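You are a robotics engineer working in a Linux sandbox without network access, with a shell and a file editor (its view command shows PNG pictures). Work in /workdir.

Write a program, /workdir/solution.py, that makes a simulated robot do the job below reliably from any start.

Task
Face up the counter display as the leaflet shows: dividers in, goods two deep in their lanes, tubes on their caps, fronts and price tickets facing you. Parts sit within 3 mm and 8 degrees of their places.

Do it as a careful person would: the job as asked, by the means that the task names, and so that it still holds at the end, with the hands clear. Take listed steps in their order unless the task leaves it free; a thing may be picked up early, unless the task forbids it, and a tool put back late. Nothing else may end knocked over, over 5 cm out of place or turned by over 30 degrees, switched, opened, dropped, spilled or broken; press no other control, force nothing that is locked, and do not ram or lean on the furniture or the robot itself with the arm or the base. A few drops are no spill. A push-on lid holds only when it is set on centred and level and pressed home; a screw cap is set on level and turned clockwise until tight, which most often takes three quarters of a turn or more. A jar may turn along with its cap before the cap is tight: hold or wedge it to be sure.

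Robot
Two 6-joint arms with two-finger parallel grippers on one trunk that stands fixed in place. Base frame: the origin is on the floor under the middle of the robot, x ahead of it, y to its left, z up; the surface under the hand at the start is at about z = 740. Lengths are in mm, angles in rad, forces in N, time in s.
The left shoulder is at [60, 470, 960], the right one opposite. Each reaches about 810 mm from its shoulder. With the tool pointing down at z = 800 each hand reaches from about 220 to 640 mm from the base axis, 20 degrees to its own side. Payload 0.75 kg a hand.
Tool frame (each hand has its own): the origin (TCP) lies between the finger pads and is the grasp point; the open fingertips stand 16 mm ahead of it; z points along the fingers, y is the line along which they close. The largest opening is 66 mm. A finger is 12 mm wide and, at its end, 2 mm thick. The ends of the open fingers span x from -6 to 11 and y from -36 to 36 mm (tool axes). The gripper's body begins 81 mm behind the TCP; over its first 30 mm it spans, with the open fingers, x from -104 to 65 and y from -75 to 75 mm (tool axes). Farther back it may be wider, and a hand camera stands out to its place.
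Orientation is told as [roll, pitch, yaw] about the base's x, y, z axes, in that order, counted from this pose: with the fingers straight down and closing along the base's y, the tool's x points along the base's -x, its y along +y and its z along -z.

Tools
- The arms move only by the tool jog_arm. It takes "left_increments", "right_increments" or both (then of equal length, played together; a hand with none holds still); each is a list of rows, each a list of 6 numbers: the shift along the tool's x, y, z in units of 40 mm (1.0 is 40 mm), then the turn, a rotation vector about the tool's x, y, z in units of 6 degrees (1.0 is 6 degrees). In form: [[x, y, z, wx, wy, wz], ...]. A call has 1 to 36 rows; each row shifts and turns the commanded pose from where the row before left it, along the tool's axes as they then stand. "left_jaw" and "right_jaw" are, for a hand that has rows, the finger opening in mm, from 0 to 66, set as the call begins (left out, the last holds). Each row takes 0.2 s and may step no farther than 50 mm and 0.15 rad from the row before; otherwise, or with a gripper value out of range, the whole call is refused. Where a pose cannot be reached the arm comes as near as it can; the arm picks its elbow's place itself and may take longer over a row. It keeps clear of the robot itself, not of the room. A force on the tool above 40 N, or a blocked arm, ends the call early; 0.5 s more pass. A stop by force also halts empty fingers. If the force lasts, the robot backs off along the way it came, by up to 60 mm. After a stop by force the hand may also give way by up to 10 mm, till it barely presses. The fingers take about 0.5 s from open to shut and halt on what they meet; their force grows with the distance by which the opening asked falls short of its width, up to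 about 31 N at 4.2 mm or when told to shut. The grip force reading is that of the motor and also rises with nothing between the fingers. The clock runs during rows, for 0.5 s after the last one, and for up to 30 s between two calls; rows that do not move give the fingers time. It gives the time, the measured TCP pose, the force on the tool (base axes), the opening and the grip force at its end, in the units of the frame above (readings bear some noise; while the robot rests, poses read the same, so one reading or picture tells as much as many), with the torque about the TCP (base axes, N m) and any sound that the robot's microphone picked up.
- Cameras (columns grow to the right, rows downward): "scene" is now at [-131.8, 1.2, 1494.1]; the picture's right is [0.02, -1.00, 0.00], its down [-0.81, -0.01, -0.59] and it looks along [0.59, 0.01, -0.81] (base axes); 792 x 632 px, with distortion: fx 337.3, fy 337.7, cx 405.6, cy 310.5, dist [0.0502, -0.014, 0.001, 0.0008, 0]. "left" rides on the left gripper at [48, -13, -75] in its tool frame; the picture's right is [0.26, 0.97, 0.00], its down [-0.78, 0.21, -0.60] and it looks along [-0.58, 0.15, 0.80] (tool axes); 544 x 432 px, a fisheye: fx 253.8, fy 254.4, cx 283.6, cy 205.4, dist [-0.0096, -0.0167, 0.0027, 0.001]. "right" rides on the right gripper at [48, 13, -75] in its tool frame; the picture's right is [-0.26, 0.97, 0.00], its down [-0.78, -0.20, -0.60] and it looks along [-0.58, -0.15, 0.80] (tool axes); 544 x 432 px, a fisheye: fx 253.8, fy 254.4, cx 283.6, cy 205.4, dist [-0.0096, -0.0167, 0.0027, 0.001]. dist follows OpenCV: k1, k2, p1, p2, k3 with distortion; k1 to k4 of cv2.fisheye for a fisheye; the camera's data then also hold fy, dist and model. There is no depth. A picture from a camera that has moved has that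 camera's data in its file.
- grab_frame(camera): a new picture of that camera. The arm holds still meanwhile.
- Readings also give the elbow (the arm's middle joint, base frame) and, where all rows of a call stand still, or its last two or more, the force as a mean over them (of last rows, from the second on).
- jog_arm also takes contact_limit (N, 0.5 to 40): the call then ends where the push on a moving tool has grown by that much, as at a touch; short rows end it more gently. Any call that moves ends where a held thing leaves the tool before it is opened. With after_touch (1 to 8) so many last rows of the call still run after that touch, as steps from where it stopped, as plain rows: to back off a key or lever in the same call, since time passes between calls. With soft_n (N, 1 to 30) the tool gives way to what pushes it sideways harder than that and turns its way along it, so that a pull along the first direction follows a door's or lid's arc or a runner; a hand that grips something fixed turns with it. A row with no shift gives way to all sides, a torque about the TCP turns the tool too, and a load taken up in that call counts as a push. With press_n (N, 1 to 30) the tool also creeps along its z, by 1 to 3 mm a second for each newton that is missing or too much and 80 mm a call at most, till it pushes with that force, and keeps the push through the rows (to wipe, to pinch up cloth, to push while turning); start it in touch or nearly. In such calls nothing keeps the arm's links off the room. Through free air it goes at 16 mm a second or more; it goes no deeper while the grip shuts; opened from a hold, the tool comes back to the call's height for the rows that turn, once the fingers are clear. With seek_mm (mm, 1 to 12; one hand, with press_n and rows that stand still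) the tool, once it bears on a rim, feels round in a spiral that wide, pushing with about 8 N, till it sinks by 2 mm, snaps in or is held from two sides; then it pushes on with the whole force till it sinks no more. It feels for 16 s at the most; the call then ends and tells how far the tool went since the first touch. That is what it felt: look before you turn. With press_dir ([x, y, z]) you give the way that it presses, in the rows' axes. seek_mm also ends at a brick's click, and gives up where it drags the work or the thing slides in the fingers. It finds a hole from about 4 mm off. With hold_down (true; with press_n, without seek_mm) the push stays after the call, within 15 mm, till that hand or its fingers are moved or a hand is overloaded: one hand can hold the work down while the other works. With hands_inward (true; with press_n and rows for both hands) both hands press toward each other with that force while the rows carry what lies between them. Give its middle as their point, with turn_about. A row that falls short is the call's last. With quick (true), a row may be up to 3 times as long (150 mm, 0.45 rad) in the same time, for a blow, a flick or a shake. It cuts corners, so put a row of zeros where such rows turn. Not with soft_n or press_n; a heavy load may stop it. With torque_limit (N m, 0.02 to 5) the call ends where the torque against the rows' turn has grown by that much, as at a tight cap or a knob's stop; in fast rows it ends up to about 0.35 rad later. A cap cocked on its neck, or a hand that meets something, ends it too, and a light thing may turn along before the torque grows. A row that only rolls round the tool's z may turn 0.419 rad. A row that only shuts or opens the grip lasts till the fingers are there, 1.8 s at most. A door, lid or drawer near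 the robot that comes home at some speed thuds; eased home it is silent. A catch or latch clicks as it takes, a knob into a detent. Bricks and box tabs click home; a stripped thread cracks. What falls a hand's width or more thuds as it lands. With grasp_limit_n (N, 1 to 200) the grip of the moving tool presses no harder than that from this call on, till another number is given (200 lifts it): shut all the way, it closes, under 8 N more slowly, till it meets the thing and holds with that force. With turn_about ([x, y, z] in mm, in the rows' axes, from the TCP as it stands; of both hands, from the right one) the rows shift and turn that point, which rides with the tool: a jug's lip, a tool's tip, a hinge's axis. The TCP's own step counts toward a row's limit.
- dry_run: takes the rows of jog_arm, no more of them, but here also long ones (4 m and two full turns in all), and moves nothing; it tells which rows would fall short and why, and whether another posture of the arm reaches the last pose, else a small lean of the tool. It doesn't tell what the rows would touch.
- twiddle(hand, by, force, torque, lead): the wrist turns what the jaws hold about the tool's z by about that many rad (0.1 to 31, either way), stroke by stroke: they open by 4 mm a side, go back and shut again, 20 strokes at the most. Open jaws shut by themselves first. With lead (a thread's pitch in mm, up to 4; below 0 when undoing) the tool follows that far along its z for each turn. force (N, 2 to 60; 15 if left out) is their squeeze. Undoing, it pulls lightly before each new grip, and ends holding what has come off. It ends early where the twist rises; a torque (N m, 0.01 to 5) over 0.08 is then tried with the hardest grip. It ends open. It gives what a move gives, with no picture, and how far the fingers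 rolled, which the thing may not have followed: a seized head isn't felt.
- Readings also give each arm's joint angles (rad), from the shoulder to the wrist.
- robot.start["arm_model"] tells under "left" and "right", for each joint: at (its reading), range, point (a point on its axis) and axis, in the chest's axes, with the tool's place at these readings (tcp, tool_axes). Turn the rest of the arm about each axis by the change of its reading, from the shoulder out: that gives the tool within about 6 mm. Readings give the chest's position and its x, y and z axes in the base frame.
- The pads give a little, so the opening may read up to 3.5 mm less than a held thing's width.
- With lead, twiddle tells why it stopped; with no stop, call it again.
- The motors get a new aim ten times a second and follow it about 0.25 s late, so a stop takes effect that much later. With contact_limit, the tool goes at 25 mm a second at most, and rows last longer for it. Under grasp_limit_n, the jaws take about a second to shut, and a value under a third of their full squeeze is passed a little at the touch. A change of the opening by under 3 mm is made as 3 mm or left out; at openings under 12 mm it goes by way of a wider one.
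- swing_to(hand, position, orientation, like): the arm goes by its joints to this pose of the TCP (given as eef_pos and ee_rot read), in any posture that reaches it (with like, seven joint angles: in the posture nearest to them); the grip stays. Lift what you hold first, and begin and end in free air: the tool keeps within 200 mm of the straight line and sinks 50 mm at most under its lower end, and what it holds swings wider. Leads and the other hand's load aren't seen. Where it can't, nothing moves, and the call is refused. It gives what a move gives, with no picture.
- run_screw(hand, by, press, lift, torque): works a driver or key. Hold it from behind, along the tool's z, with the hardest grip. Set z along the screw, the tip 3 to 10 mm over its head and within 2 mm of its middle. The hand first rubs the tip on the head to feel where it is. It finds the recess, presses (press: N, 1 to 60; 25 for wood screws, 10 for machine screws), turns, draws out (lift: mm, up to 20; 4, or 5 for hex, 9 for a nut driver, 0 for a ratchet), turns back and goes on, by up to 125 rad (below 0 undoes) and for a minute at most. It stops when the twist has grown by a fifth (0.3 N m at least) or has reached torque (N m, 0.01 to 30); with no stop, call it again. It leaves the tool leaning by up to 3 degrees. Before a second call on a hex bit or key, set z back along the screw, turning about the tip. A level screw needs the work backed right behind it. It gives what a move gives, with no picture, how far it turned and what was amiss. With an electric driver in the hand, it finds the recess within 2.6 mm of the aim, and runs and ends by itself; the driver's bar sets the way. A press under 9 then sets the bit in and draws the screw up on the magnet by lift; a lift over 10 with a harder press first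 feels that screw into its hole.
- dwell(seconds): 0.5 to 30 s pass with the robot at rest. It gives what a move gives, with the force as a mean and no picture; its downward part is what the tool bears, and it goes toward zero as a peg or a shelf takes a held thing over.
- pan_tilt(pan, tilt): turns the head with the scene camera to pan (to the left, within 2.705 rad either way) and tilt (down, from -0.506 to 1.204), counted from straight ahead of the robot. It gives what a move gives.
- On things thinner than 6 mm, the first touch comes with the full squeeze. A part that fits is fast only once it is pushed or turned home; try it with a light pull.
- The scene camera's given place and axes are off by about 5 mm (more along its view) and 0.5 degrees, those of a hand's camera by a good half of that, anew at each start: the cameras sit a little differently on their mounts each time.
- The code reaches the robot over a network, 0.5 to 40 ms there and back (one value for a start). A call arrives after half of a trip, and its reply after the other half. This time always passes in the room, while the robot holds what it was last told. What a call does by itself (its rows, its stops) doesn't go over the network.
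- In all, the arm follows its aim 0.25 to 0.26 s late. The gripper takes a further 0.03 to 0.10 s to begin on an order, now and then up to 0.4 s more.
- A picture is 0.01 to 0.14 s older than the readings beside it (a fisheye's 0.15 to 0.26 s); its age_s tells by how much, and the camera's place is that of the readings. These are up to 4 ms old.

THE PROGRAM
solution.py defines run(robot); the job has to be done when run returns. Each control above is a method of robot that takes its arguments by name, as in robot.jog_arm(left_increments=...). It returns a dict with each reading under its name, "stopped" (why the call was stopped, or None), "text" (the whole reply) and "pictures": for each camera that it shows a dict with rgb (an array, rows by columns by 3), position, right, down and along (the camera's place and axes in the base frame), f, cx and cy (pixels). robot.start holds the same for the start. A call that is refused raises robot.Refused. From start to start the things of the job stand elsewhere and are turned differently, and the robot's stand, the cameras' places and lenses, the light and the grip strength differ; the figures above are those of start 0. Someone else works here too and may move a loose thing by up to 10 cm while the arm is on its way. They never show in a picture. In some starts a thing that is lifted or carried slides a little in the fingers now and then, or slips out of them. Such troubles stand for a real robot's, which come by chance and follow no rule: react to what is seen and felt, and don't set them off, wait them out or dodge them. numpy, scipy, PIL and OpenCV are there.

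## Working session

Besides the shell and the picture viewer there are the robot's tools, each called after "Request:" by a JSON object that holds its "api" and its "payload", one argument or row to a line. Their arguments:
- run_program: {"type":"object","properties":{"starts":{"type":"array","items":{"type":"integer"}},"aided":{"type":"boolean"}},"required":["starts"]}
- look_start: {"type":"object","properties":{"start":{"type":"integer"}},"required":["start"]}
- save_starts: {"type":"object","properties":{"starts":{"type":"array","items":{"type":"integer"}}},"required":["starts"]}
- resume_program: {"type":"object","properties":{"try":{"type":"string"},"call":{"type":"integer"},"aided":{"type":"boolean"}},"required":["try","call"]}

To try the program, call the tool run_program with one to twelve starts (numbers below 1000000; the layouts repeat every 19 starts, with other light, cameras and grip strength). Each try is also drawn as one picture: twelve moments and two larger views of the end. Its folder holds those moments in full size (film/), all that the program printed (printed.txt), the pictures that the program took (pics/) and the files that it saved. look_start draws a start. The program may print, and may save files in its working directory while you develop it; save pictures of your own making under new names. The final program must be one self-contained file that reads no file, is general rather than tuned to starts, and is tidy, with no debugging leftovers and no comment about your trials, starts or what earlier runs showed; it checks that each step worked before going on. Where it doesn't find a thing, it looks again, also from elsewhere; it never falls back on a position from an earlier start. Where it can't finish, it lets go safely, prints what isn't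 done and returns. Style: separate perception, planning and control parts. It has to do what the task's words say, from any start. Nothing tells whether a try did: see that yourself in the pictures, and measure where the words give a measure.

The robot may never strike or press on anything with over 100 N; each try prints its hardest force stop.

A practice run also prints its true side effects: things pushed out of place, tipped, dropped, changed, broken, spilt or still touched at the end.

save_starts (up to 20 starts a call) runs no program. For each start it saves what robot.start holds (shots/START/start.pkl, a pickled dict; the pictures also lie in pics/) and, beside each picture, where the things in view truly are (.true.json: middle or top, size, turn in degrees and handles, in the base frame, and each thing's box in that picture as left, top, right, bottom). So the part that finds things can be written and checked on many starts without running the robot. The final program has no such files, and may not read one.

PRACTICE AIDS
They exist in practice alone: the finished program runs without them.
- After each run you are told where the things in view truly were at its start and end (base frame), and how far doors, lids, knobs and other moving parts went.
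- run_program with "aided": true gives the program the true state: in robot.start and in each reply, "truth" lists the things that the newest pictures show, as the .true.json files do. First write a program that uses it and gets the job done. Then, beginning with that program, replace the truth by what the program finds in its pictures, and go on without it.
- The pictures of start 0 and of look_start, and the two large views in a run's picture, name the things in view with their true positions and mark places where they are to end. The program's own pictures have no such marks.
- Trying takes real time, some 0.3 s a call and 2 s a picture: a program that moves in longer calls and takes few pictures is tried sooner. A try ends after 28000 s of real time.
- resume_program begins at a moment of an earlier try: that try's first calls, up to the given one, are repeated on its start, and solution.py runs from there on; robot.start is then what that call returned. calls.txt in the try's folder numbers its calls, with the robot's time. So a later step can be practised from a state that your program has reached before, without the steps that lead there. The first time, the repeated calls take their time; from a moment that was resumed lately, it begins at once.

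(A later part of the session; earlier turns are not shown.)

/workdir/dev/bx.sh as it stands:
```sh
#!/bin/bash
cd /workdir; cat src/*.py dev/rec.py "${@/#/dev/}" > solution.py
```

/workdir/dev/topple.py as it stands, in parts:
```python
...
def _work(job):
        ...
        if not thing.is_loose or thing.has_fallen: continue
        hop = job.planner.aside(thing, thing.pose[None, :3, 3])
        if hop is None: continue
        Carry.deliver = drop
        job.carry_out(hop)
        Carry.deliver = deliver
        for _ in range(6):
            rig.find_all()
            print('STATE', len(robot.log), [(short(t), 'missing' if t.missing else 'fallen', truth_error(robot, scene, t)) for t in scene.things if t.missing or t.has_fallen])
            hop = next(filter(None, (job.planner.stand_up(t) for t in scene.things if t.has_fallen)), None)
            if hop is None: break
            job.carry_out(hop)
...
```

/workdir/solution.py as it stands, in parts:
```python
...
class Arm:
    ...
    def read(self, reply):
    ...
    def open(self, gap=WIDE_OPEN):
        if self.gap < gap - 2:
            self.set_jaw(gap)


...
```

Request:
{"api": "run_program", "payload": {
  "starts": [1,2,3,5,7,9,12,15],
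  "aided": true
}}

```text
start 1: the program ran to its end; ended at 123 s after 43 calls; force stops 0; side effects: none; picture: runs/025_start1/film.png
truly, at the start (base frame, mm): lane divider middle [330.0, 83.0, 767.0], turned 26.0 degrees; lane divider middle [450.0, -35.0, 767.0], turned 174.0 degrees; lane divider middle [346.0, -231.0, 767.0], turned 100.0 degrees; orange tube middle [614.0, 401.0, 835.0], turned 157.0 degrees; orange tube middle [713.0, -161.0, 835.0], turned 104.0 degrees; orange price ticket middle [408.0, -127.0, 770.0], turned -90.0 degrees; navy tube middle [520.0, -287.0, 840.0], turned -144.0 degrees; navy tube middle [447.0, 462.0, 840.0], turned 155.0 degrees; blue price ticket middle [408.0, 43.0, 770.0], turned -90.0 degrees; white tube middle [432.0, 263.0, 825.0], turned -160.0 degrees; white tube middle [337.0, -67.0, 825.0], turned -136.0 degrees; white price ticket middle [408.0, 128.0, 770.0], turned -90.0 degrees; green serum box middle [681.0, -467.0, 807.0], turned 57.0 degrees; green serum box middle [350.0, 395.0, 807.0], turned 176.0 degrees; green price ticket middle [408.0, -42.0, 770.0], turned -90.0 degrees
truly, at the end (base frame, mm): lane divider middle [330.0, 83.0, 767.0], turned 26.0 degrees; lane divider middle [450.0, -35.0, 767.0], turned 174.0 degrees; lane divider middle [346.0, -231.0, 767.0], turned 100.0 degrees; orange tube middle [614.0, 401.0, 835.0], turned 157.0 degrees; orange tube middle [713.0, -161.0, 835.0], turned 104.0 degrees; orange price ticket middle [408.0, -127.0, 770.0], turned -90.0 degrees; navy tube middle [520.0, -287.0, 840.0], turned -144.0 degrees; navy tube middle [447.0, 462.0, 840.0], turned 155.0 degrees; blue price ticket middle [408.0, 43.0, 770.0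], turned -90.0 degrees; white tube middle [390.0, 315.0, 760.0], turned -19.0 degrees; white tube middle [337.0, -67.0, 825.0], turned -136.0 degrees; white price ticket middle [408.0, 128.0, 770.0], turned -90.0 degrees; green serum box middle [681.0, -467.0, 807.0], turned 57.0 degrees; green serum box middle [350.0, 395.0, 807.0], turned 176.0 degrees; green price ticket middle [408.0, -42.0, 770.0], turned -90.0 degrees
CRASH     self.deliver(self.hop)
    ~~~~~~~~~~~~^^^^^^^^^^
  File "solution.py", line 2915, in drop
    arm.slide(goal); arm.set_jaw(66); print('DROPPED', thing.kind.name, np.round(thing.pose[:3, 3]), len(robot.log))
                                      ~~~~~^^^^^^^^^^^^^^^^^^^^^^^^^^^^^^^^^^^^^^^^^^^^^^^^^^^^^^^^^^^^^^^^^^^^^^^^^
  File "solution.py", line 2814, in print
    if loud or not str(a[0]).startswith(('  ', 'HOP')): builtins.print(*[str(x)[:700 if 'CRASH' in a else 150] for x in a])
                                                                                        ^^^^^^^^^^^^
ValueError: The truth value of an array with more than one element is ambiguous. Use a.any() or a.all()

END calls 43 hops 1 t 123 real 138 cpu 28 MB 234

start 2: the program ran to its end; ended at 120 s after 42 calls; force stops 0; side effects: none; picture: runs/025_start2/film.png
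truly, at the start (base frame, mm): lane divider middle [436.0, 228.0, 767.0], turned -149.0 degrees; lane divider middle [401.0, -83.0, 767.0], turned -160.0 degrees; lane divider middle [307.0, -414.0, 767.0], turned 69.0 degrees; orange tube middle [488.0, 102.0, 835.0], turned -68.0 degrees; orange tube middle [423.0, -591.0, 835.0], turned 34.0 degrees; orange price ticket middle [358.0, -277.0, 770.0], turned -90.0 degrees; navy tube middle [586.0, -344.0, 840.0], turned -131.0 degrees; navy tube middle [311.0, 129.0, 840.0], turned -23.0 degrees; blue price ticket middle [358.0, -107.0, 770.0], turned -90.0 degrees; white tube middle [413.0, 346.0, 825.0], turned 69.0 degrees; white tube middle [551.0, -432.0, 825.0], turned -8.0 degrees; white price ticket middle [358.0, -22.0, 770.0], turned -90.0 degrees; green serum box middle [465.0, -403.0, 807.0], turned -104.0 degrees; green serum box middle [671.0, 195.0, 807.0], turned -48.0 degrees; green price ticket middle [358.0, -192.0, 770.0], turned -90.0 degrees
truly, at the end (base frame, mm): lane divider middle [436.0, 228.0, 767.0], turned -149.0 degrees; lane divider middle [401.0, -83.0, 767.0], turned -160.0 degrees; lane divider middle [307.0, -414.0, 767.0], turned 69.0 degrees; orange tube middle [488.0, 102.0, 835.0], turned -68.0 degrees; orange tube middle [423.0, -591.0, 835.0], turned 34.0 degrees; orange price ticket middle [358.0, -277.0, 770.0], turned -90.0 degrees; navy tube middle [586.0, -344.0, 840.0], turned -131.0 degrees; navy tube middle [311.0, 129.0, 840.0], turned -23.0 degrees; blue price ticket middle [358.0, -107.0, 770.0], turned -90.0 degrees; white tube middle [413.0, 346.0, 825.0], turned 69.0 degrees; white tube middle [529.0, -485.0, 758.0], turned -53.0 degrees; white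 price ticket middle [358.0, -22.0, 770.0], turned -90.0 degrees; green serum box middle [465.0, -403.0, 807.0], turned -104.0 degrees; green serum box middle [671.0, 195.0, 807.0], turned -48.0 degrees; green price ticket middle [358.0, -192.0, 770.0], turned -90.0 degrees; sealed poster pins carton middle [880.0, -535.0, 875.0], turned -88.0 degrees
CRASH     self.deliver(self.hop)
    ~~~~~~~~~~~~^^^^^^^^^^
  File "solution.py", line 2915, in drop
    arm.slide(goal); arm.set_jaw(66); print('DROPPED', thing.kind.name, np.round(thing.pose[:3, 3]), len(robot.log))
                                      ~~~~~^^^^^^^^^^^^^^^^^^^^^^^^^^^^^^^^^^^^^^^^^^^^^^^^^^^^^^^^^^^^^^^^^^^^^^^^^
  File "solution.py", line 2814, in print
    if loud or not str(a[0]).startswith(('  ', 'HOP')): builtins.print(*[str(x)[:700 if 'CRASH' in a else 150] for x in a])
                                                                                        ^^^^^^^^^^^^
ValueError: The truth value of an array with more than one element is ambiguous. Use a.any() or a.all()

END calls 42 hops 1 t 120 real 139 cpu 28 MB 234

start 3: the program ran to its end; ended at 120 s after 42 calls; force stops 0; side effects: fu orange back on the floor; picture: runs/025_start3/film.png
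truly, at the start (base frame, mm): lane divider middle [300.0, 331.0, 767.0], turned 133.0 degrees; lane divider middle [398.0, 132.0, 767.0], turned 0.0 degrees; lane divider middle [327.0, -159.0, 767.0], turned 15.0 degrees; orange tube middle [289.0, 432.0, 835.0], turned -45.0 degrees; orange tube middle [661.0, -116.0, 835.0], turned 108.0 degrees; orange price ticket middle [358.0, -27.0, 770.0], turned -90.0 degrees; navy tube middle [546.0, -304.0, 840.0], turned 123.0 degrees; navy tube middle [402.0, 321.0, 840.0], turned -87.0 degrees; blue price ticket middle [358.0, 143.0, 770.0], turned -90.0 degrees; white tube middle [637.0, 301.0, 825.0], turned 97.0 degrees; white tube middle [366.0, -420.0, 825.0], turned -25.0 degrees; white price ticket middle [358.0, 228.0, 770.0], turned -90.0 degrees; green serum box middle [426.0, -256.0, 807.0], turned -117.0 degrees; green serum box middle [451.0, 503.0, 807.0], turned -103.0 degrees; green price ticket middle [358.0, 58.0, 770.0], turned -90.0 degrees
truly, at the end (base frame, mm): lane divider middle [313.0, 266.0, 746.0], turned -4.0 degrees; lane divider middle [398.0, 132.0, 767.0], turned 0.0 degrees; lane divider middle [327.0, -159.0, 767.0], turned 15.0 degrees; orange tube middle [-232.0, 241.0, 30.0], turned 161.0 degrees; orange tube middle [661.0, -116.0, 835.0], turned 108.0 degrees; orange price ticket middle [358.0, -27.0, 770.0], turned -90.0 degrees; navy tube middle [546.0, -304.0, 840.0], turned 123.0 degrees; navy tube middle [405.0, 321.0, 840.0], turned -85.0 degrees; blue price ticket middle [358.0, 143.0, 770.0], turned -90.0 degrees; white tube middle [637.0, 301.0, 825.0], turned 97.0 degrees; white tube middle [366.0, -420.0, 825.0], turned -25.0 degrees; white price ticket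 middle [392.0, 226.0, 751.0], turned -90.0 degrees; green serum box middle [426.0, -256.0, 807.0], turned -117.0 degrees; green serum box middle [451.0, 503.0, 807.0], turned -103.0 degrees; green price ticket middle [358.0, 58.0, 770.0], turned -90.0 degrees
CRASH     self.deliver(self.hop)
    ~~~~~~~~~~~~^^^^^^^^^^
  File "solution.py", line 2915, in drop
    arm.slide(goal); arm.set_jaw(66); print('DROPPED', thing.kind.name, np.round(thing.pose[:3, 3]), len(robot.log))
                                      ~~~~~^^^^^^^^^^^^^^^^^^^^^^^^^^^^^^^^^^^^^^^^^^^^^^^^^^^^^^^^^^^^^^^^^^^^^^^^^
  File "solution.py", line 2814, in print
    if loud or not str(a[0]).startswith(('  ', 'HOP')): builtins.print(*[str(x)[:700 if 'CRASH' in a else 150] for x in a])
                                                                                        ^^^^^^^^^^^^
ValueError: The truth value of an array with more than one element is ambiguous. Use a.any() or a.all()

END calls 42 hops 1 t 120 real 133 cpu 27 MB 229

start 5: the program ran to its end; ended at 102 s after 35 calls; force stops 0; side effects: none; picture: runs/025_start5/film.png
truly, at the start (base frame, mm): lane divider middle [351.0, 35.0, 767.0], turned -171.0 degrees; lane divider middle [344.0, -185.0, 767.0], turned -136.0 degrees; lane divider middle [368.0, -503.0, 767.0], turned 27.0 degrees; orange tube middle [413.0, 144.0, 835.0], turned 36.0 degrees; orange tube middle [687.0, -306.0, 835.0], turned -177.0 degrees; orange price ticket middle [408.0, -278.0, 770.0], turned -90.0 degrees; navy tube middle [643.0, -427.0, 840.0], turned 64.0 degrees; navy tube middle [491.0, 245.0, 840.0], turned 29.0 degrees; blue price ticket middle [408.0, -108.0, 770.0], turned -90.0 degrees; white tube middle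 [633.0, 128.0, 825.0], turned 42.0 degrees; white tube middle [524.0, -562.0, 825.0], turned 122.0 degrees; white price ticket middle [408.0, -23.0, 770.0], turned -90.0 degrees; green serum box middle [473.0, -438.0, 807.0], turned 119.0 degrees; green serum box middle [506.0, 337.0, 807.0], turned -129.0 degrees; green price ticket middle [408.0, -193.0, 770.0], turned -90.0 degrees
truly, at the end (base frame, mm): lane divider middle [351.0, 35.0, 767.0], turned -171.0 degrees; lane divider middle [344.0, -185.0, 767.0], turned -136.0 degrees; lane divider middle [368.0, -503.0, 767.0], turned 27.0 degrees; orange tube middle [413.0, 144.0, 835.0], turned 36.0 degrees; orange tube middle [687.0, -306.0, 835.0], turned -177.0 degrees; orange price ticket middle [408.0, -278.0, 770.0], turned -90.0 degrees; navy tube middle [643.0, -427.0, 840.0], turned 64.0 degrees; navy tube middle [491.0, 245.0, 840.0], turned 29.0 degrees; blue price ticket middle [408.0, -108.0, 770.0], turned -90.0 degrees; white tube middle [633.0, 128.0, 825.0], turned 42.0 degrees; white tube middle [524.0, -562.0, 825.0], turned 122.0 degrees; white price ticket middle [408.0, -23.0, 770.0], turned -90.0 degrees; green serum box middle [424.0, -364.0, 767.0], turned 85.0 degrees; green serum box middle [506.0, 337.0, 807.0], turned -129.0 degrees; green price ticket middle [408.0, -193.0, 770.0], turned -90.0 degrees
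CRASH     self.deliver(self.hop)
    ~~~~~~~~~~~~^^^^^^^^^^
  File "solution.py", line 2915, in drop
    arm.slide(goal); arm.set_jaw(66); print('DROPPED', thing.kind.name, np.round(thing.pose[:3, 3]), len(robot.log))
                                      ~~~~~^^^^^^^^^^^^^^^^^^^^^^^^^^^^^^^^^^^^^^^^^^^^^^^^^^^^^^^^^^^^^^^^^^^^^^^^^
  File "solution.py", line 2814, in print
    if loud or not str(a[0]).startswith(('  ', 'HOP')): builtins.print(*[str(x)[:700 if 'CRASH' in a else 150] for x in a])
                                                                                        ^^^^^^^^^^^^
ValueError: The truth value of an array with more than one element is ambiguous. Use a.any() or a.all()

END calls 35 hops 1 t 102 real 111 cpu 22 MB 229

start 7: the program ran to its end; ended at 140 s after 46 calls; force stops 0; side effects: fu blue front is still touched; picture: runs/025_start7/film.png
truly, at the start (base frame, mm): lane divider middle [407.0, -48.0, 767.0], turned -170.0 degrees; lane divider middle [305.0, -153.0, 767.0], turned -1.0 degrees; lane divider middle [308.0, -427.0, 767.0], turned 4.0 degrees; orange tube middle [420.0, 177.0, 835.0], turned -123.0 degrees; orange tube middle [667.0, -560.0, 835.0], turned 36.0 degrees; orange price ticket middle [358.0, -428.0, 770.0], turned -90.0 degrees; navy tube middle [618.0, -336.0, 840.0], turned 8.0 degrees; navy tube middle [574.0, 149.0, 840.0], turned -134.0 degrees; blue price ticket middle [358.0, -258.0, 770.0], turned -90.0 degrees; white tube middle [316.0, -34.0, 825.0], turned 61.0 degrees; white tube middle [447.0, -568.0, 825.0], turned -34.0 degrees; white price ticket middle [358.0, -173.0, 770.0], turned -90.0 degrees; green serum box middle [669.0, -418.0, 807.0], turned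 80.0 degrees; green serum box middle [604.0, -5.0, 807.0], turned -122.0 degrees; green price ticket middle [358.0, -343.0, 770.0], turned -90.0 degrees
truly, at the end (base frame, mm): lane divider middle [407.0, -48.0, 767.0], turned -170.0 degrees; lane divider middle [305.0, -153.0, 767.0], turned -1.0 degrees; lane divider middle [308.0, -427.0, 767.0], turned 4.0 degrees; orange tube middle [420.0, 177.0, 835.0], turned -123.0 degrees; orange tube middle [667.0, -560.0, 835.0], turned 36.0 degrees; orange price ticket middle [358.0, -428.0, 770.0], turned -90.0 degrees; navy tube middle [618.0, -336.0, 840.0], turned 8.0 degrees; navy tube middle [559.0, 211.0, 838.0], turned -143.0 degrees; blue price ticket middle [358.0, -258.0, 770.0], turned -90.0 degrees; white tube middle [316.0, -34.0, 825.0], turned 61.0 degrees; white tube middle [447.0, -568.0, 825.0], turned -34.0 degrees; white price ticket middle [358.0, -173.0, 770.0], turned -90.0 degrees; green serum box middle [669.0, -418.0, 807.0], turned 80.0 degrees; green serum box middle [604.0, -5.0, 807.0], turned -122.0 degrees; green price ticket middle [358.0, -343.0, 770.0], turned -90.0 degrees; sealed shelf strips carton middle [880.0, 240.0, 875.0], turned -88.0 degrees
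CRASH     self.deliver(self.hop)
    ~~~~~~~~~~~~^^^^^^^^^^
  File "solution.py", line 2915, in drop
    arm.slide(goal); arm.set_jaw(66); print('DROPPED', thing.kind.name, np.round(thing.pose[:3, 3]), len(robot.log))
                                      ~~~~~^^^^^^^^^^^^^^^^^^^^^^^^^^^^^^^^^^^^^^^^^^^^^^^^^^^^^^^^^^^^^^^^^^^^^^^^^
  File "solution.py", line 2814, in print
    if loud or not str(a[0]).startswith(('  ', 'HOP')): builtins.print(*[str(x)[:700 if 'CRASH' in a else 150] for x in a])
                                                                                        ^^^^^^^^^^^^
ValueError: The truth value of an array with more than one element is ambiguous. Use a.any() or a.all()

END calls 46 hops 1 t 140 real 158 cpu 44 MB 237

start 9: the program ran to its end; ended at 135 s after 45 calls; force stops 0; side effects: none; picture: runs/025_start9/film.png
truly, at the start (base frame, mm): lane divider middle [400.0, -101.0, 767.0], turned 165.0 degrees; lane divider middle [314.0, -121.0, 767.0], turned 158.0 degrees; lane divider middle [393.0, -337.0, 767.0], turned 118.0 degrees; orange tube middle [313.0, 355.0, 835.0], turned -140.0 degrees; orange tube middle [294.0, -305.0, 835.0], turned -82.0 degrees; orange price ticket middle [358.0, -228.0, 770.0], turned -90.0 degrees; navy tube middle [664.0, -250.0, 840.0], turned 16.0 degrees; navy tube middle [434.0, 315.0, 840.0], turned -137.0 degrees; blue price ticket middle [358.0, -58.0, 770.0], turned -90.0 degrees; white tube middle [533.0, 172.0, 825.0], turned 21.0 degrees; white tube middle [562.0, -376.0, 825.0], turned -27.0 degrees; white price ticket middle [358.0, 27.0, 770.0], turned -90.0 degrees; green serum box middle [409.0, -471.0, 807.0], turned -173.0 degrees; green serum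 box middle [294.0, 153.0, 807.0], turned -47.0 degrees; green price ticket middle [358.0, -143.0, 770.0], turned -90.0 degrees
truly, at the end (base frame, mm): lane divider middle [400.0, -101.0, 767.0], turned 165.0 degrees; lane divider middle [314.0, -121.0, 767.0], turned 158.0 degrees; lane divider middle [393.0, -337.0, 767.0], turned 118.0 degrees; orange tube middle [313.0, 355.0, 835.0], turned -140.0 degrees; orange tube middle [294.0, -305.0, 835.0], turned -82.0 degrees; orange price ticket middle [358.0, -228.0, 770.0], turned -90.0 degrees; navy tube middle [664.0, -250.0, 840.0], turned 16.0 degrees; navy tube middle [434.0, 315.0, 840.0], turned -137.0 degrees; blue price ticket middle [358.0, -58.0, 770.0], turned -90.0 degrees; white tube middle [533.0, 172.0, 825.0], turned 21.0 degrees; white tube middle [562.0, -376.0, 825.0], turned -27.0 degrees; white price ticket middle [358.0, 27.0, 770.0], turned -90.0 degrees; green serum box middle [409.0, -471.0, 807.0], turned -173.0 degrees; green serum box middle [305.0, 124.0, 808.0], turned -59.0 degrees; green price ticket middle [358.0, -143.0, 770.0], turned -90.0 degrees
CRASH     self.deliver(self.hop)
    ~~~~~~~~~~~~^^^^^^^^^^
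  File "solution.py", line 2915, in drop
    arm.slide(goal); arm.set_jaw(66); print('DROPPED', thing.kind.name, np.round(thing.pose[:3, 3]), len(robot.log))
                                      ~~~~~^^^^^^^^^^^^^^^^^^^^^^^^^^^^^^^^^^^^^^^^^^^^^^^^^^^^^^^^^^^^^^^^^^^^^^^^^
  File "solution.py", line 2814, in print
    if loud or not str(a[0]).startswith(('  ', 'HOP')): builtins.print(*[str(x)[:700 if 'CRASH' in a else 150] for x in a])
                                                                                        ^^^^^^^^^^^^
ValueError: The truth value of an array with more than one element is ambiguous. Use a.any() or a.all()

END calls 45 hops 1 t 135 real 139 cpu 29 MB 226

start 12: the program ran to its end; ended at 122 s after 42 calls; force stops 0; side effects: fu orange front is still touched; picture: runs/025_start12/film.png
truly, at the start (base frame, mm): lane divider middle [293.0, 123.0, 767.0], turned -30.0 degrees; lane divider middle [269.0, -79.0, 767.0], turned -10.0 degrees; lane divider middle [353.0, -407.0, 767.0], turned -43.0 degrees; orange tube middle [355.0, 231.0, 835.0], turned -100.0 degrees; orange tube middle [516.0, -398.0, 835.0], turned -169.0 degrees; orange price ticket middle [358.0, -228.0, 770.0], turned -90.0 degrees; navy tube middle [614.0, -267.0, 840.0], turned -142.0 degrees; navy tube middle [516.0, 379.0, 840.0], turned -115.0 degrees; blue price ticket middle [358.0, -58.0, 770.0], turned -90.0 degrees; white tube middle [503.0, 199.0, 825.0], turned 145.0 degrees; white tube middle [422.0, -287.0, 825.0], turned 98.0 degrees; white price ticket middle [358.0, 27.0, 770.0], turned -90.0 degrees; green serum box middle [400.0, -171.0, 807.0], turned -173.0 degrees; green serum box middle [660.0, 168.0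, 807.0], turned 140.0 degrees; green price ticket middle [358.0, -143.0, 770.0], turned -90.0 degrees
truly, at the end (base frame, mm): lane divider middle [293.0, 123.0, 767.0], turned -30.0 degrees; lane divider middle [269.0, -79.0, 767.0], turned -10.0 degrees; lane divider middle [353.0, -407.0, 767.0], turned -43.0 degrees; orange tube middle [355.0, 231.0, 835.0], turned -100.0 degrees; orange tube middle [533.0, -465.0, 834.0], turned -175.0 degrees; orange price ticket middle [358.0, -228.0, 770.0], turned -90.0 degrees; navy tube middle [614.0, -267.0, 840.0], turned -142.0 degrees; navy tube middle [516.0, 379.0, 840.0], turned -115.0 degrees; blue price ticket middle [358.0, -58.0, 770.0], turned -90.0 degrees; white tube middle [503.0, 199.0, 825.0], turned 145.0 degrees; white tube middle [422.0, -287.0, 825.0], turned 98.0 degrees; white price ticket middle [358.0, 27.0, 770.0], turned -90.0 degrees; green serum box middle [400.0, -171.0, 807.0], turned -173.0 degrees; green serum box middle [660.0, 168.0, 807.0], turned 140.0 degrees; green price ticket middle [358.0, -143.0, 770.0], turned -90.0 degrees; sealed poster pins carton middle [880.0, -485.0, 875.0], turned -88.0 degrees
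CRASH     self.deliver(self.hop)
    ~~~~~~~~~~~~^^^^^^^^^^
  File "solution.py", line 2915, in drop
    arm.slide(goal); arm.set_jaw(66); print('DROPPED', thing.kind.name, np.round(thing.pose[:3, 3]), len(robot.log))
                                      ~~~~~^^^^^^^^^^^^^^^^^^^^^^^^^^^^^^^^^^^^^^^^^^^^^^^^^^^^^^^^^^^^^^^^^^^^^^^^^
  File "solution.py", line 2814, in print
    if loud or not str(a[0]).startswith(('  ', 'HOP')): builtins.print(*[str(x)[:700 if 'CRASH' in a else 150] for x in a])
                                                                                        ^^^^^^^^^^^^
ValueError: The truth value of an array with more than one element is ambiguous. Use a.any() or a.all()

END calls 42 hops 1 t 122 real 131 cpu 27 MB 218

start 15: the program ran to its end; ended at 124 s after 41 calls; force stops 0; side effects: none; picture: runs/025_start15/film.png
truly, at the start (base frame, mm): lane divider middle [290.0, 235.0, 767.0], turned 151.0 degrees; lane divider middle [285.0, -36.0, 767.0], turned 151.0 degrees; lane divider middle [407.0, 74.0, 767.0], turned 6.0 degrees; orange tube middle [610.0, 348.0, 835.0], turned -36.0 degrees; orange tube middle [640.0, -167.0, 835.0], turned 59.0 degrees; orange price ticket middle [358.0, -28.0, 770.0], turned -90.0 degrees; navy tube middle [370.0, -192.0, 840.0], turned 68.0 degrees; navy tube middle [608.0, 478.0, 840.0], turned 30.0 degrees; blue price ticket middle [358.0, 142.0, 770.0], turned -90.0 degrees; white tube middle [444.0, 414.0, 825.0], turned -75.0 degrees; white tube middle [638.0, -2.0, 825.0], turned 75.0 degrees; white price ticket middle [358.0, 227.0, 770.0], turned -90.0 degrees; green serum box middle [352.0, -297.0, 807.0], turned 145.0 degrees; green serum box middle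 [420.0, 512.0, 807.0], turned -89.0 degrees; green price ticket middle [358.0, 57.0, 770.0], turned -90.0 degrees
truly, at the end (base frame, mm): lane divider middle [290.0, 235.0, 767.0], turned 151.0 degrees; lane divider middle [285.0, -36.0, 767.0], turned 151.0 degrees; lane divider middle [407.0, 74.0, 767.0], turned 6.0 degrees; orange tube middle [648.0, 220.0, 757.0], turned 9.0 degrees; orange tube middle [640.0, -167.0, 835.0], turned 59.0 degrees; orange price ticket middle [358.0, -28.0, 770.0], turned -90.0 degrees; navy tube middle [370.0, -192.0, 840.0], turned 68.0 degrees; navy tube middle [558.0, 409.0, 757.0], turned -7.0 degrees; blue price ticket middle [358.0, 142.0, 770.0], turned -90.0 degrees; white tube middle [444.0, 414.0, 825.0], turned -75.0 degrees; white tube middle [638.0, -2.0, 825.0], turned 75.0 degrees; white price ticket middle [358.0, 227.0, 770.0], turned -90.0 degrees; green serum box middle [352.0, -297.0, 807.0], turned 145.0 degrees; green serum box middle [420.0, 512.0, 807.0], turned -89.0 degrees; green price ticket middle [358.0, 57.0, 770.0], turned -90.0 degrees; sealed peg hooks carton middle [880.0, 485.0, 875.0], turned -88.0 degrees
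CRASH     self.deliver(self.hop)
    ~~~~~~~~~~~~^^^^^^^^^^
  File "solution.py", line 2915, in drop
    arm.slide(goal); arm.set_jaw(66); print('DROPPED', thing.kind.name, np.round(thing.pose[:3, 3]), len(robot.log))
                                      ~~~~~^^^^^^^^^^^^^^^^^^^^^^^^^^^^^^^^^^^^^^^^^^^^^^^^^^^^^^^^^^^^^^^^^^^^^^^^^
  File "solution.py", line 2814, in print
    if loud or not str(a[0]).startswith(('  ', 'HOP')): builtins.print(*[str(x)[:700 if 'CRASH' in a else 150] for x in a])
                                                                                        ^^^^^^^^^^^^
ValueError: The truth value of an array with more than one element is ambiguous. Use a.any() or a.all()

END calls 41 hops 1 t 124 real 130 cpu 29 MB 276
```

```bash
cd /workdir && sed -i "s/700 if 'CRASH' in a else 150/700 if str(a[0]) == 'CRASH' else 150/" dev/spy.py && sed -i "s/print('STATE'/print('  STATE'/; s/print('DROPPED'/print('  DROPPED'/" dev/topple.py && dev/bx.sh spy.py topple.py && python -c "import ast;ast.parse(open('solution.py').read())"
```

```text
(no output)
```

Request:
{"api": "run_program", "payload": {
  "starts": [1,2,5,7,9,12,15],
  "aided": true
}}

```text
start 1: the program ran to its end; ended at 428 s after 157 calls; force stops 0; side effects: none; picture: runs/026_start1/film.png
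truly, at the start (base frame, mm): lane divider middle [330.0, 83.0, 767.0], turned 26.0 degrees; lane divider middle [450.0, -35.0, 767.0], turned 174.0 degrees; lane divider middle [346.0, -231.0, 767.0], turned 100.0 degrees; orange tube middle [614.0, 401.0, 835.0], turned 157.0 degrees; orange tube middle [713.0, -161.0, 835.0], turned 104.0 degrees; orange price ticket middle [408.0, -127.0, 770.0], turned -90.0 degrees; navy tube middle [520.0, -287.0, 840.0], turned -144.0 degrees; navy tube middle [447.0, 462.0, 840.0], turned 155.0 degrees; blue price ticket middle [408.0, 43.0, 770.0], turned -90.0 degrees; white tube middle [432.0, 263.0, 825.0], turned -160.0 degrees; white tube middle [337.0, -67.0, 825.0], turned -136.0 degrees; white price ticket middle [408.0, 128.0, 770.0], turned -90.0 degrees; green serum box middle [681.0, -467.0, 807.0], turned 57.0 degrees; green serum box middle [350.0, 395.0, 807.0], turned 176.0 degrees; green price ticket middle [408.0, -42.0, 770.0], turned -90.0 degrees
truly, at the end (base frame, mm): lane divider middle [330.0, 83.0, 767.0], turned 26.0 degrees; lane divider middle [450.0, -35.0, 767.0], turned 174.0 degrees; lane divider middle [346.0, -231.0, 767.0], turned 100.0 degrees; orange tube middle [631.0, 288.0, 759.0], turned -179.0 degrees; orange tube middle [713.0, -161.0, 835.0], turned 104.0 degrees; orange price ticket middle [408.0, -127.0, 770.0], turned -90.0 degrees; navy tube middle [520.0, -287.0, 840.0], turned -144.0 degrees; navy tube middle [479.0, 484.0, 840.0], turned 75.0 degrees; blue price ticket middle [408.0, 43.0, 770.0], turned -90.0 degrees; white tube middle [417.0, 301.0, 825.0], turned 133.0 degrees; white tube middle [337.0, -67.0, 825.0], turned -136.0 degrees; white price ticket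 middle [408.0, 128.0, 770.0], turned -90.0 degrees; green serum box middle [701.0, -394.0, 765.0], turned 27.0 degrees; green serum box middle [350.0, 395.0, 807.0], turned 176.0 degrees; green price ticket middle [408.0, -42.0, 770.0], turned -90.0 degrees
Trying anew, for it was dropped for practice.
Trying anew, for the left arm did not get there.
Trying anew, for it was dropped for practice.
Trying anew, for it was dropped for practice.
Trying anew, for it was dropped for practice.
Not done: groove 1 has no lane divider; groove 2 has no lane divider; groove 3 has no lane divider; back of lane 1 has no orange tube; back of lane 2 
END calls 157 hops 6 t 428 real 417 cpu 86 MB 294

start 2: the program ran to its end; ended at 790 s after 305 calls; force stops 0; side effects: none; picture: runs/026_start2/film.png
truly, at the start (base frame, mm): lane divider middle [436.0, 228.0, 767.0], turned -149.0 degrees; lane divider middle [401.0, -83.0, 767.0], turned -160.0 degrees; lane divider middle [307.0, -414.0, 767.0], turned 69.0 degrees; orange tube middle [488.0, 102.0, 835.0], turned -68.0 degrees; orange tube middle [423.0, -591.0, 835.0], turned 34.0 degrees; orange price ticket middle [358.0, -277.0, 770.0], turned -90.0 degrees; navy tube middle [586.0, -344.0, 840.0], turned -131.0 degrees; navy tube middle [311.0, 129.0, 840.0], turned -23.0 degrees; blue price ticket middle [358.0, -107.0, 770.0], turned -90.0 degrees; white tube middle [413.0, 346.0, 825.0], turned 69.0 degrees; white tube middle [551.0, -432.0, 825.0], turned -8.0 degrees; white price ticket middle [358.0, -22.0, 770.0], turned -90.0 degrees; green serum box middle [465.0, -403.0, 807.0], turned -104.0 degrees; green serum box middle [671.0, 195.0, 807.0], turned -48.0 degrees; green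 price ticket middle [358.0, -192.0, 770.0], turned -90.0 degrees
truly, at the end (base frame, mm): lane divider middle [468.0, 267.0, 746.0], turned 31.0 degrees; lane divider middle [401.0, -83.0, 767.0], turned -160.0 degrees; lane divider middle [291.0, -408.0, 767.0], turned 68.0 degrees; orange tube middle [488.0, 102.0, 835.0], turned -68.0 degrees; orange tube middle [444.0, -456.0, 835.0], turned -27.0 degrees; orange price ticket middle [358.0, -277.0, 770.0], turned -90.0 degrees; navy tube middle [586.0, -344.0, 840.0], turned -131.0 degrees; navy tube middle [429.0, 203.0, 840.0], turned -68.0 degrees; blue price ticket middle [358.0, -107.0, 770.0], turned -90.0 degrees; white tube middle [413.0, 346.0, 825.0], turned 69.0 degrees; white tube middle [637.0, -439.0, 825.0], turned 159.0 degrees; white price ticket middle [358.0, -22.0, 770.0], turned -90.0 degrees; green serum box middle [286.0, 17.0, 807.0], turned 1.0 degrees; green serum box middle [671.0, 195.0, 807.0], turned -48.0 degrees; green price ticket middle [358.0, -192.0, 770.0], turned -90.0 degrees
Trying anew, for it was dropped for practice.
Trying anew, for the white tube has moved.
Trying anew, for it was dropped for practice.
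Trying anew, for it was dropped for practice.
Trying anew, for something has been moved.
Trying anew, for it was dropped for practice.
Not done: groove 1 has no lane divider; groove 2 has no lane divider; groove 3 has no lane divider; back of lane 1 has no orange tube; back of lane 2 
END calls 305 hops 13 t 790 real 705 cpu 156 MB 277

start 5: the program ran to its end; ended at 544 s after 197 calls; force stops 0; side effects: fu green back was dropped, not set down; fu blue front was dropped, not set down; fu orange front was dropped, not set down; picture: runs/026_start5/film.png
truly, at the start (base frame, mm): lane divider middle [351.0, 35.0, 767.0], turned -171.0 degrees; lane divider middle [344.0, -185.0, 767.0], turned -136.0 degrees; lane divider middle [368.0, -503.0, 767.0], turned 27.0 degrees; orange tube middle [413.0, 144.0, 835.0], turned 36.0 degrees; orange tube middle [687.0, -306.0, 835.0], turned -177.0 degrees; orange price ticket middle [408.0, -278.0, 770.0], turned -90.0 degrees; navy tube middle [643.0, -427.0, 840.0], turned 64.0 degrees; navy tube middle [491.0, 245.0, 840.0], turned 29.0 degrees; blue price ticket middle [408.0, -108.0, 770.0], turned -90.0 degrees; white tube middle [633.0, 128.0, 825.0], turned 42.0 degrees; white tube middle [524.0, -562.0, 825.0], turned 122.0 degrees; white price ticket middle [408.0, -23.0, 770.0], turned -90.0 degrees; green serum box middle [473.0, -438.0, 807.0], turned 119.0 degrees; green serum box middle [506.0, 337.0, 807.0], turned -129.0 degrees; green price ticket middle [408.0, -193.0, 770.0], turned -90.0 degrees
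truly, at the end (base frame, mm): lane divider middle [351.0, 35.0, 767.0], turned -171.0 degrees; lane divider middle [344.0, -185.0, 767.0], turned -136.0 degrees; lane divider middle [368.0, -503.0, 767.0], turned 27.0 degrees; orange tube middle [413.0, 144.0, 835.0], turned 36.0 degrees; orange tube middle [779.0, -400.0, 757.0], turned 20.0 degrees; orange price ticket middle [408.0, -278.0, 770.0], turned -90.0 degrees; navy tube middle [673.0, -508.0, 757.0], turned 22.0 degrees; navy tube middle [590.0, 274.0, 759.0], turned -28.0 degrees; blue price ticket middle [408.0, -108.0, 770.0], turned -90.0 degrees; white tube middle [633.0, 128.0, 825.0], turned 42.0 degrees; white tube middle [524.0, -562.0, 825.0], turned 122.0 degrees; white price ticket middle [408.0, -23.0, 770.0], turned -90.0 degrees; green serum box middle [559.0, -445.0, 807.0], turned -159.0 degrees; green serum box middle [495.0, 345.0, 807.0], turned -122.0 degrees; green price ticket middle [408.0, -193.0, 770.0], turned -90.0 degrees
Trying anew, for it was dropped for practice.
STOPPED 46 jog_arm stopped in row 8 (right hand): the held thing left the tool; the commanded pose is now the measured one
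Trying anew, for the right arm was stopped: stopped in row 8 (right hand): the held thing left the tool; the commanded pose is now the measured one.
Trying anew, for the green serum box has moved.
Trying anew, for it was dropped for practice.
Trying anew, for the navy tube has moved.
Trying anew, for it was dropped for practice.
Trying anew, for it was dropped for practice.
Not done: groove 1 has no lane divider; groove 2 has no lane divider; groove 3 has no lane divider; back of lane 1 has no orange tube; back of lane 2 
END calls 197 hops 9 t 544 real 526 cpu 121 MB 283

start 7: the program ran to its end; ended at 429 s after 146 calls; force stops 0; side effects: none; picture: runs/026_start7/film.png
truly, at the start (base frame, mm): lane divider middle [407.0, -48.0, 767.0], turned -170.0 degrees; lane divider middle [305.0, -153.0, 767.0], turned -1.0 degrees; lane divider middle [308.0, -427.0, 767.0], turned 4.0 degrees; orange tube middle [420.0, 177.0, 835.0], turned -123.0 degrees; orange tube middle [667.0, -560.0, 835.0], turned 36.0 degrees; orange price ticket middle [358.0, -428.0, 770.0], turned -90.0 degrees; navy tube middle [618.0, -336.0, 840.0], turned 8.0 degrees; navy tube middle [574.0, 149.0, 840.0], turned -134.0 degrees; blue price ticket middle [358.0, -258.0, 770.0], turned -90.0 degrees; white tube middle [316.0, -34.0, 825.0], turned 61.0 degrees; white tube middle [447.0, -568.0, 825.0], turned -34.0 degrees; white price ticket middle [358.0, -173.0, 770.0], turned -90.0 degrees; green serum box middle [669.0, -418.0, 807.0], turned 80.0 degrees; green serum box middle [604.0, -5.0, 807.0], turned -122.0 degrees; green price ticket middle [358.0, -343.0, 770.0], turned -90.0 degrees
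truly, at the end (base frame, mm): lane divider middle [407.0, -48.0, 767.0], turned -170.0 degrees; lane divider middle [305.0, -153.0, 767.0], turned -1.0 degrees; lane divider middle [308.0, -427.0, 767.0], turned 4.0 degrees; orange tube middle [450.0, 216.0, 835.0], turned 174.0 degrees; orange tube middle [667.0, -560.0, 835.0], turned 36.0 degrees; orange price ticket middle [358.0, -428.0, 770.0], turned -90.0 degrees; navy tube middle [662.0, -426.0, 757.0], turned -1.0 degrees; navy tube middle [609.0, 194.0, 840.0], turned -95.0 degrees; blue price ticket middle [358.0, -258.0, 770.0], turned -90.0 degrees; white tube middle [316.0, -34.0, 825.0], turned 61.0 degrees; white tube middle [447.0, -568.0, 825.0], turned -34.0 degrees; white price ticket middle [358.0, -173.0, 770.0], turned -90.0 degrees; green serum box middle [752.0, -422.0, 808.0], turned 104.0 degrees; green serum box middle [604.0, -5.0, 807.0], turned -122.0 degrees; green price ticket middle [358.0, -343.0, 770.0], turned -90.0 degrees
Trying anew, for it was dropped for practice.
Trying anew, for it was dropped for practice.
Trying anew, for it was dropped for practice.
Not done: groove 1 has no lane divider; groove 2 has no lane divider; groove 3 has no lane divider; back of lane 1 has no orange tube; back of lane 2 
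END calls 146 hops 4 t 429 real 447 cpu 122 MB 253

start 9: the program ran to its end; ended at 772 s after 297 calls; force stops 0; side effects: none; picture: runs/026_start9/film.png
truly, at the start (base frame, mm): lane divider middle [400.0, -101.0, 767.0], turned 165.0 degrees; lane divider middle [314.0, -121.0, 767.0], turned 158.0 degrees; lane divider middle [393.0, -337.0, 767.0], turned 118.0 degrees; orange tube middle [313.0, 355.0, 835.0], turned -140.0 degrees; orange tube middle [294.0, -305.0, 835.0], turned -82.0 degrees; orange price ticket middle [358.0, -228.0, 770.0], turned -90.0 degrees; navy tube middle [664.0, -250.0, 840.0], turned 16.0 degrees; navy tube middle [434.0, 315.0, 840.0], turned -137.0 degrees; blue price ticket middle [358.0, -58.0, 770.0], turned -90.0 degrees; white tube middle [533.0, 172.0, 825.0], turned 21.0 degrees; white tube middle [562.0, -376.0, 825.0], turned -27.0 degrees; white price ticket middle [358.0, 27.0, 770.0], turned -90.0 degrees; green serum box middle [409.0, -471.0, 807.0], turned -173.0 degrees; green serum box middle [294.0, 153.0, 807.0], turned -47.0 degrees; green price ticket middle [358.0, -143.0, 770.0], turned -90.0 degrees
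truly, at the end (base frame, mm): lane divider middle [400.0, -101.0, 767.0], turned 165.0 degrees; lane divider middle [314.0, -121.0, 767.0], turned 158.0 degrees; lane divider middle [393.0, -337.0, 767.0], turned 118.0 degrees; orange tube middle [313.0, 355.0, 835.0], turned -140.0 degrees; orange tube middle [294.0, -305.0, 835.0], turned -82.0 degrees; orange price ticket middle [358.0, -228.0, 770.0], turned -90.0 degrees; navy tube middle [664.0, -250.0, 840.0], turned 16.0 degrees; navy tube middle [508.0, 330.0, 840.0], turned -150.0 degrees; blue price ticket middle [358.0, -58.0, 770.0], turned -90.0 degrees; white tube middle [533.0, 172.0, 825.0], turned 21.0 degrees; white tube middle [606.0, -457.0, 825.0], turned 134.0 degrees; white price ticket middle [358.0, 27.0, 770.0], turned -90.0 degrees; green serum box middle [421.0, -450.0, 807.0], turned -169.0 degrees; green serum box middle [294.0, 124.0, 807.0], turned -72.0 degrees; green price ticket middle [358.0, -143.0, 770.0], turned -90.0 degrees
Trying anew, for it was dropped for practice.
Trying anew, for it was dropped for practice.
Trying anew, for it was dropped for practice.
Trying anew, for it was dropped for practice.
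Not done: groove 1 has no lane divider; groove 2 has no lane divider; groove 3 has no lane divider; back of lane 1 has no orange tube; back of lane 2 
END calls 297 hops 11 t 772 real 661 cpu 132 MB 294

start 12: the program ran to its end; ended at 744 s after 253 calls; force stops 0; side effects: none; picture: runs/026_start12/film.png
truly, at the start (base frame, mm): lane divider middle [293.0, 123.0, 767.0], turned -30.0 degrees; lane divider middle [269.0, -79.0, 767.0], turned -10.0 degrees; lane divider middle [353.0, -407.0, 767.0], turned -43.0 degrees; orange tube middle [355.0, 231.0, 835.0], turned -100.0 degrees; orange tube middle [516.0, -398.0, 835.0], turned -169.0 degrees; orange price ticket middle [358.0, -228.0, 770.0], turned -90.0 degrees; navy tube middle [614.0, -267.0, 840.0], turned -142.0 degrees; navy tube middle [516.0, 379.0, 840.0], turned -115.0 degrees; blue price ticket middle [358.0, -58.0, 770.0], turned -90.0 degrees; white tube middle [503.0, 199.0, 825.0], turned 145.0 degrees; white tube middle [422.0, -287.0, 825.0], turned 98.0 degrees; white price ticket middle [358.0, 27.0, 770.0], turned -90.0 degrees; green serum box middle [400.0, -171.0, 807.0], turned -173.0 degrees; green serum box middle [660.0, 168.0, 807.0], turned 140.0 degrees; green price ticket middle [358.0, -143.0, 770.0], turned -90.0 degrees
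truly, at the end (base frame, mm): lane divider middle [293.0, 123.0, 767.0], turned -30.0 degrees; lane divider middle [269.0, -79.0, 767.0], turned -10.0 degrees; lane divider middle [353.0, -407.0, 767.0], turned -43.0 degrees; orange tube middle [355.0, 231.0, 835.0], turned -100.0 degrees; orange tube middle [544.0, -387.0, 835.0], turned 3.0 degrees; orange price ticket middle [358.0, -228.0, 770.0], turned -90.0 degrees; navy tube middle [614.0, -267.0, 840.0], turned -142.0 degrees; navy tube middle [545.0, 392.0, 840.0], turned -134.0 degrees; blue price ticket middle [358.0, -58.0, 770.0], turned -90.0 degrees; white tube middle [559.0, 207.0, 825.0], turned -139.0 degrees; white tube middle [422.0, -287.0, 825.0], turned 98.0 degrees; white price ticket middle [358.0, 27.0, 770.0], turned -90.0 degrees; green serum box middle [373.0, -153.0, 810.0], turned 180.0 degrees; green serum box middle [660.0, 168.0, 807.0], turned 140.0 degrees; green price ticket middle [354.0, -143.0, 770.0], turned -90.0 degrees
Trying anew, for it was dropped for practice.
Trying anew, for it was dropped for practice.
Trying anew, for it was dropped for practice.
Trying anew, for it was dropped for practice.
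Trying anew, for the white tube has moved.
Not done: groove 1 has no lane divider; groove 2 has no lane divider; groove 3 has no lane divider; back of lane 1 has no orange tube; back of lane 2 
END calls 253 hops 9 t 744 real 691 cpu 179 MB 261

start 15: the program ran to its end; ended at 1285 s after 485 calls; force stops 0; side effects: none; picture: runs/026_start15/film.png
truly, at the start (base frame, mm): lane divider middle [290.0, 235.0, 767.0], turned 151.0 degrees; lane divider middle [285.0, -36.0, 767.0], turned 151.0 degrees; lane divider middle [407.0, 74.0, 767.0], turned 6.0 degrees; orange tube middle [610.0, 348.0, 835.0], turned -36.0 degrees; orange tube middle [640.0, -167.0, 835.0], turned 59.0 degrees; orange price ticket middle [358.0, -28.0, 770.0], turned -90.0 degrees; navy tube middle [370.0, -192.0, 840.0], turned 68.0 degrees; navy tube middle [608.0, 478.0, 840.0], turned 30.0 degrees; blue price ticket middle [358.0, 142.0, 770.0], turned -90.0 degrees; white tube middle [444.0, 414.0, 825.0], turned -75.0 degrees; white tube middle [638.0, -2.0, 825.0], turned 75.0 degrees; white price ticket middle [358.0, 227.0, 770.0], turned -90.0 degrees; green serum box middle [352.0, -297.0, 807.0], turned 145.0 degrees; green serum box middle [420.0, 512.0, 807.0], turned -89.0 degrees; green price ticket middle [358.0, 57.0, 770.0], turned -90.0 degrees
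truly, at the end (base frame, mm): lane divider middle [290.0, 235.0, 767.0], turned 151.0 degrees; lane divider middle [285.0, -36.0, 767.0], turned 151.0 degrees; lane divider middle [407.0, 74.0, 767.0], turned 6.0 degrees; orange tube middle [310.0, 418.0, 835.0], turned -7.0 degrees; orange tube middle [640.0, -167.0, 835.0], turned 59.0 degrees; orange price ticket middle [358.0, -28.0, 770.0], turned -90.0 degrees; navy tube middle [370.0, -192.0, 840.0], turned 68.0 degrees; navy tube middle [607.0, 472.0, 840.0], turned 49.0 degrees; blue price ticket middle [358.0, 142.0, 770.0], turned -90.0 degrees; white tube middle [492.0, 457.0, 825.0], turned 178.0 degrees; white price ticket middle [358.0, 227.0, 770.0], turned -90.0 degrees; green serum box middle [481.0, -312.0, 807.0], turned 66.0 degrees; green serum box middle [402.0, 365.0, 807.0], turned 73.0 degrees; green price ticket middle [358.0, 57.0, 770.0], turned -90.0 degrees
Trying anew, for it was dropped for practice.
Trying anew, for the left arm finds no free way.
Trying anew, for it was dropped for practice.
Trying anew, for it was dropped for practice.
Trying anew, for it was dropped for practice.
Not done: groove 1 has no lane divider; groove 2 has no lane divider; groove 3 has no lane divider; back of lane 1 has no orange tube; back of lane 2 
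END calls 485 hops 16 t 1285 real 1187 cpu 230 MB 278
```

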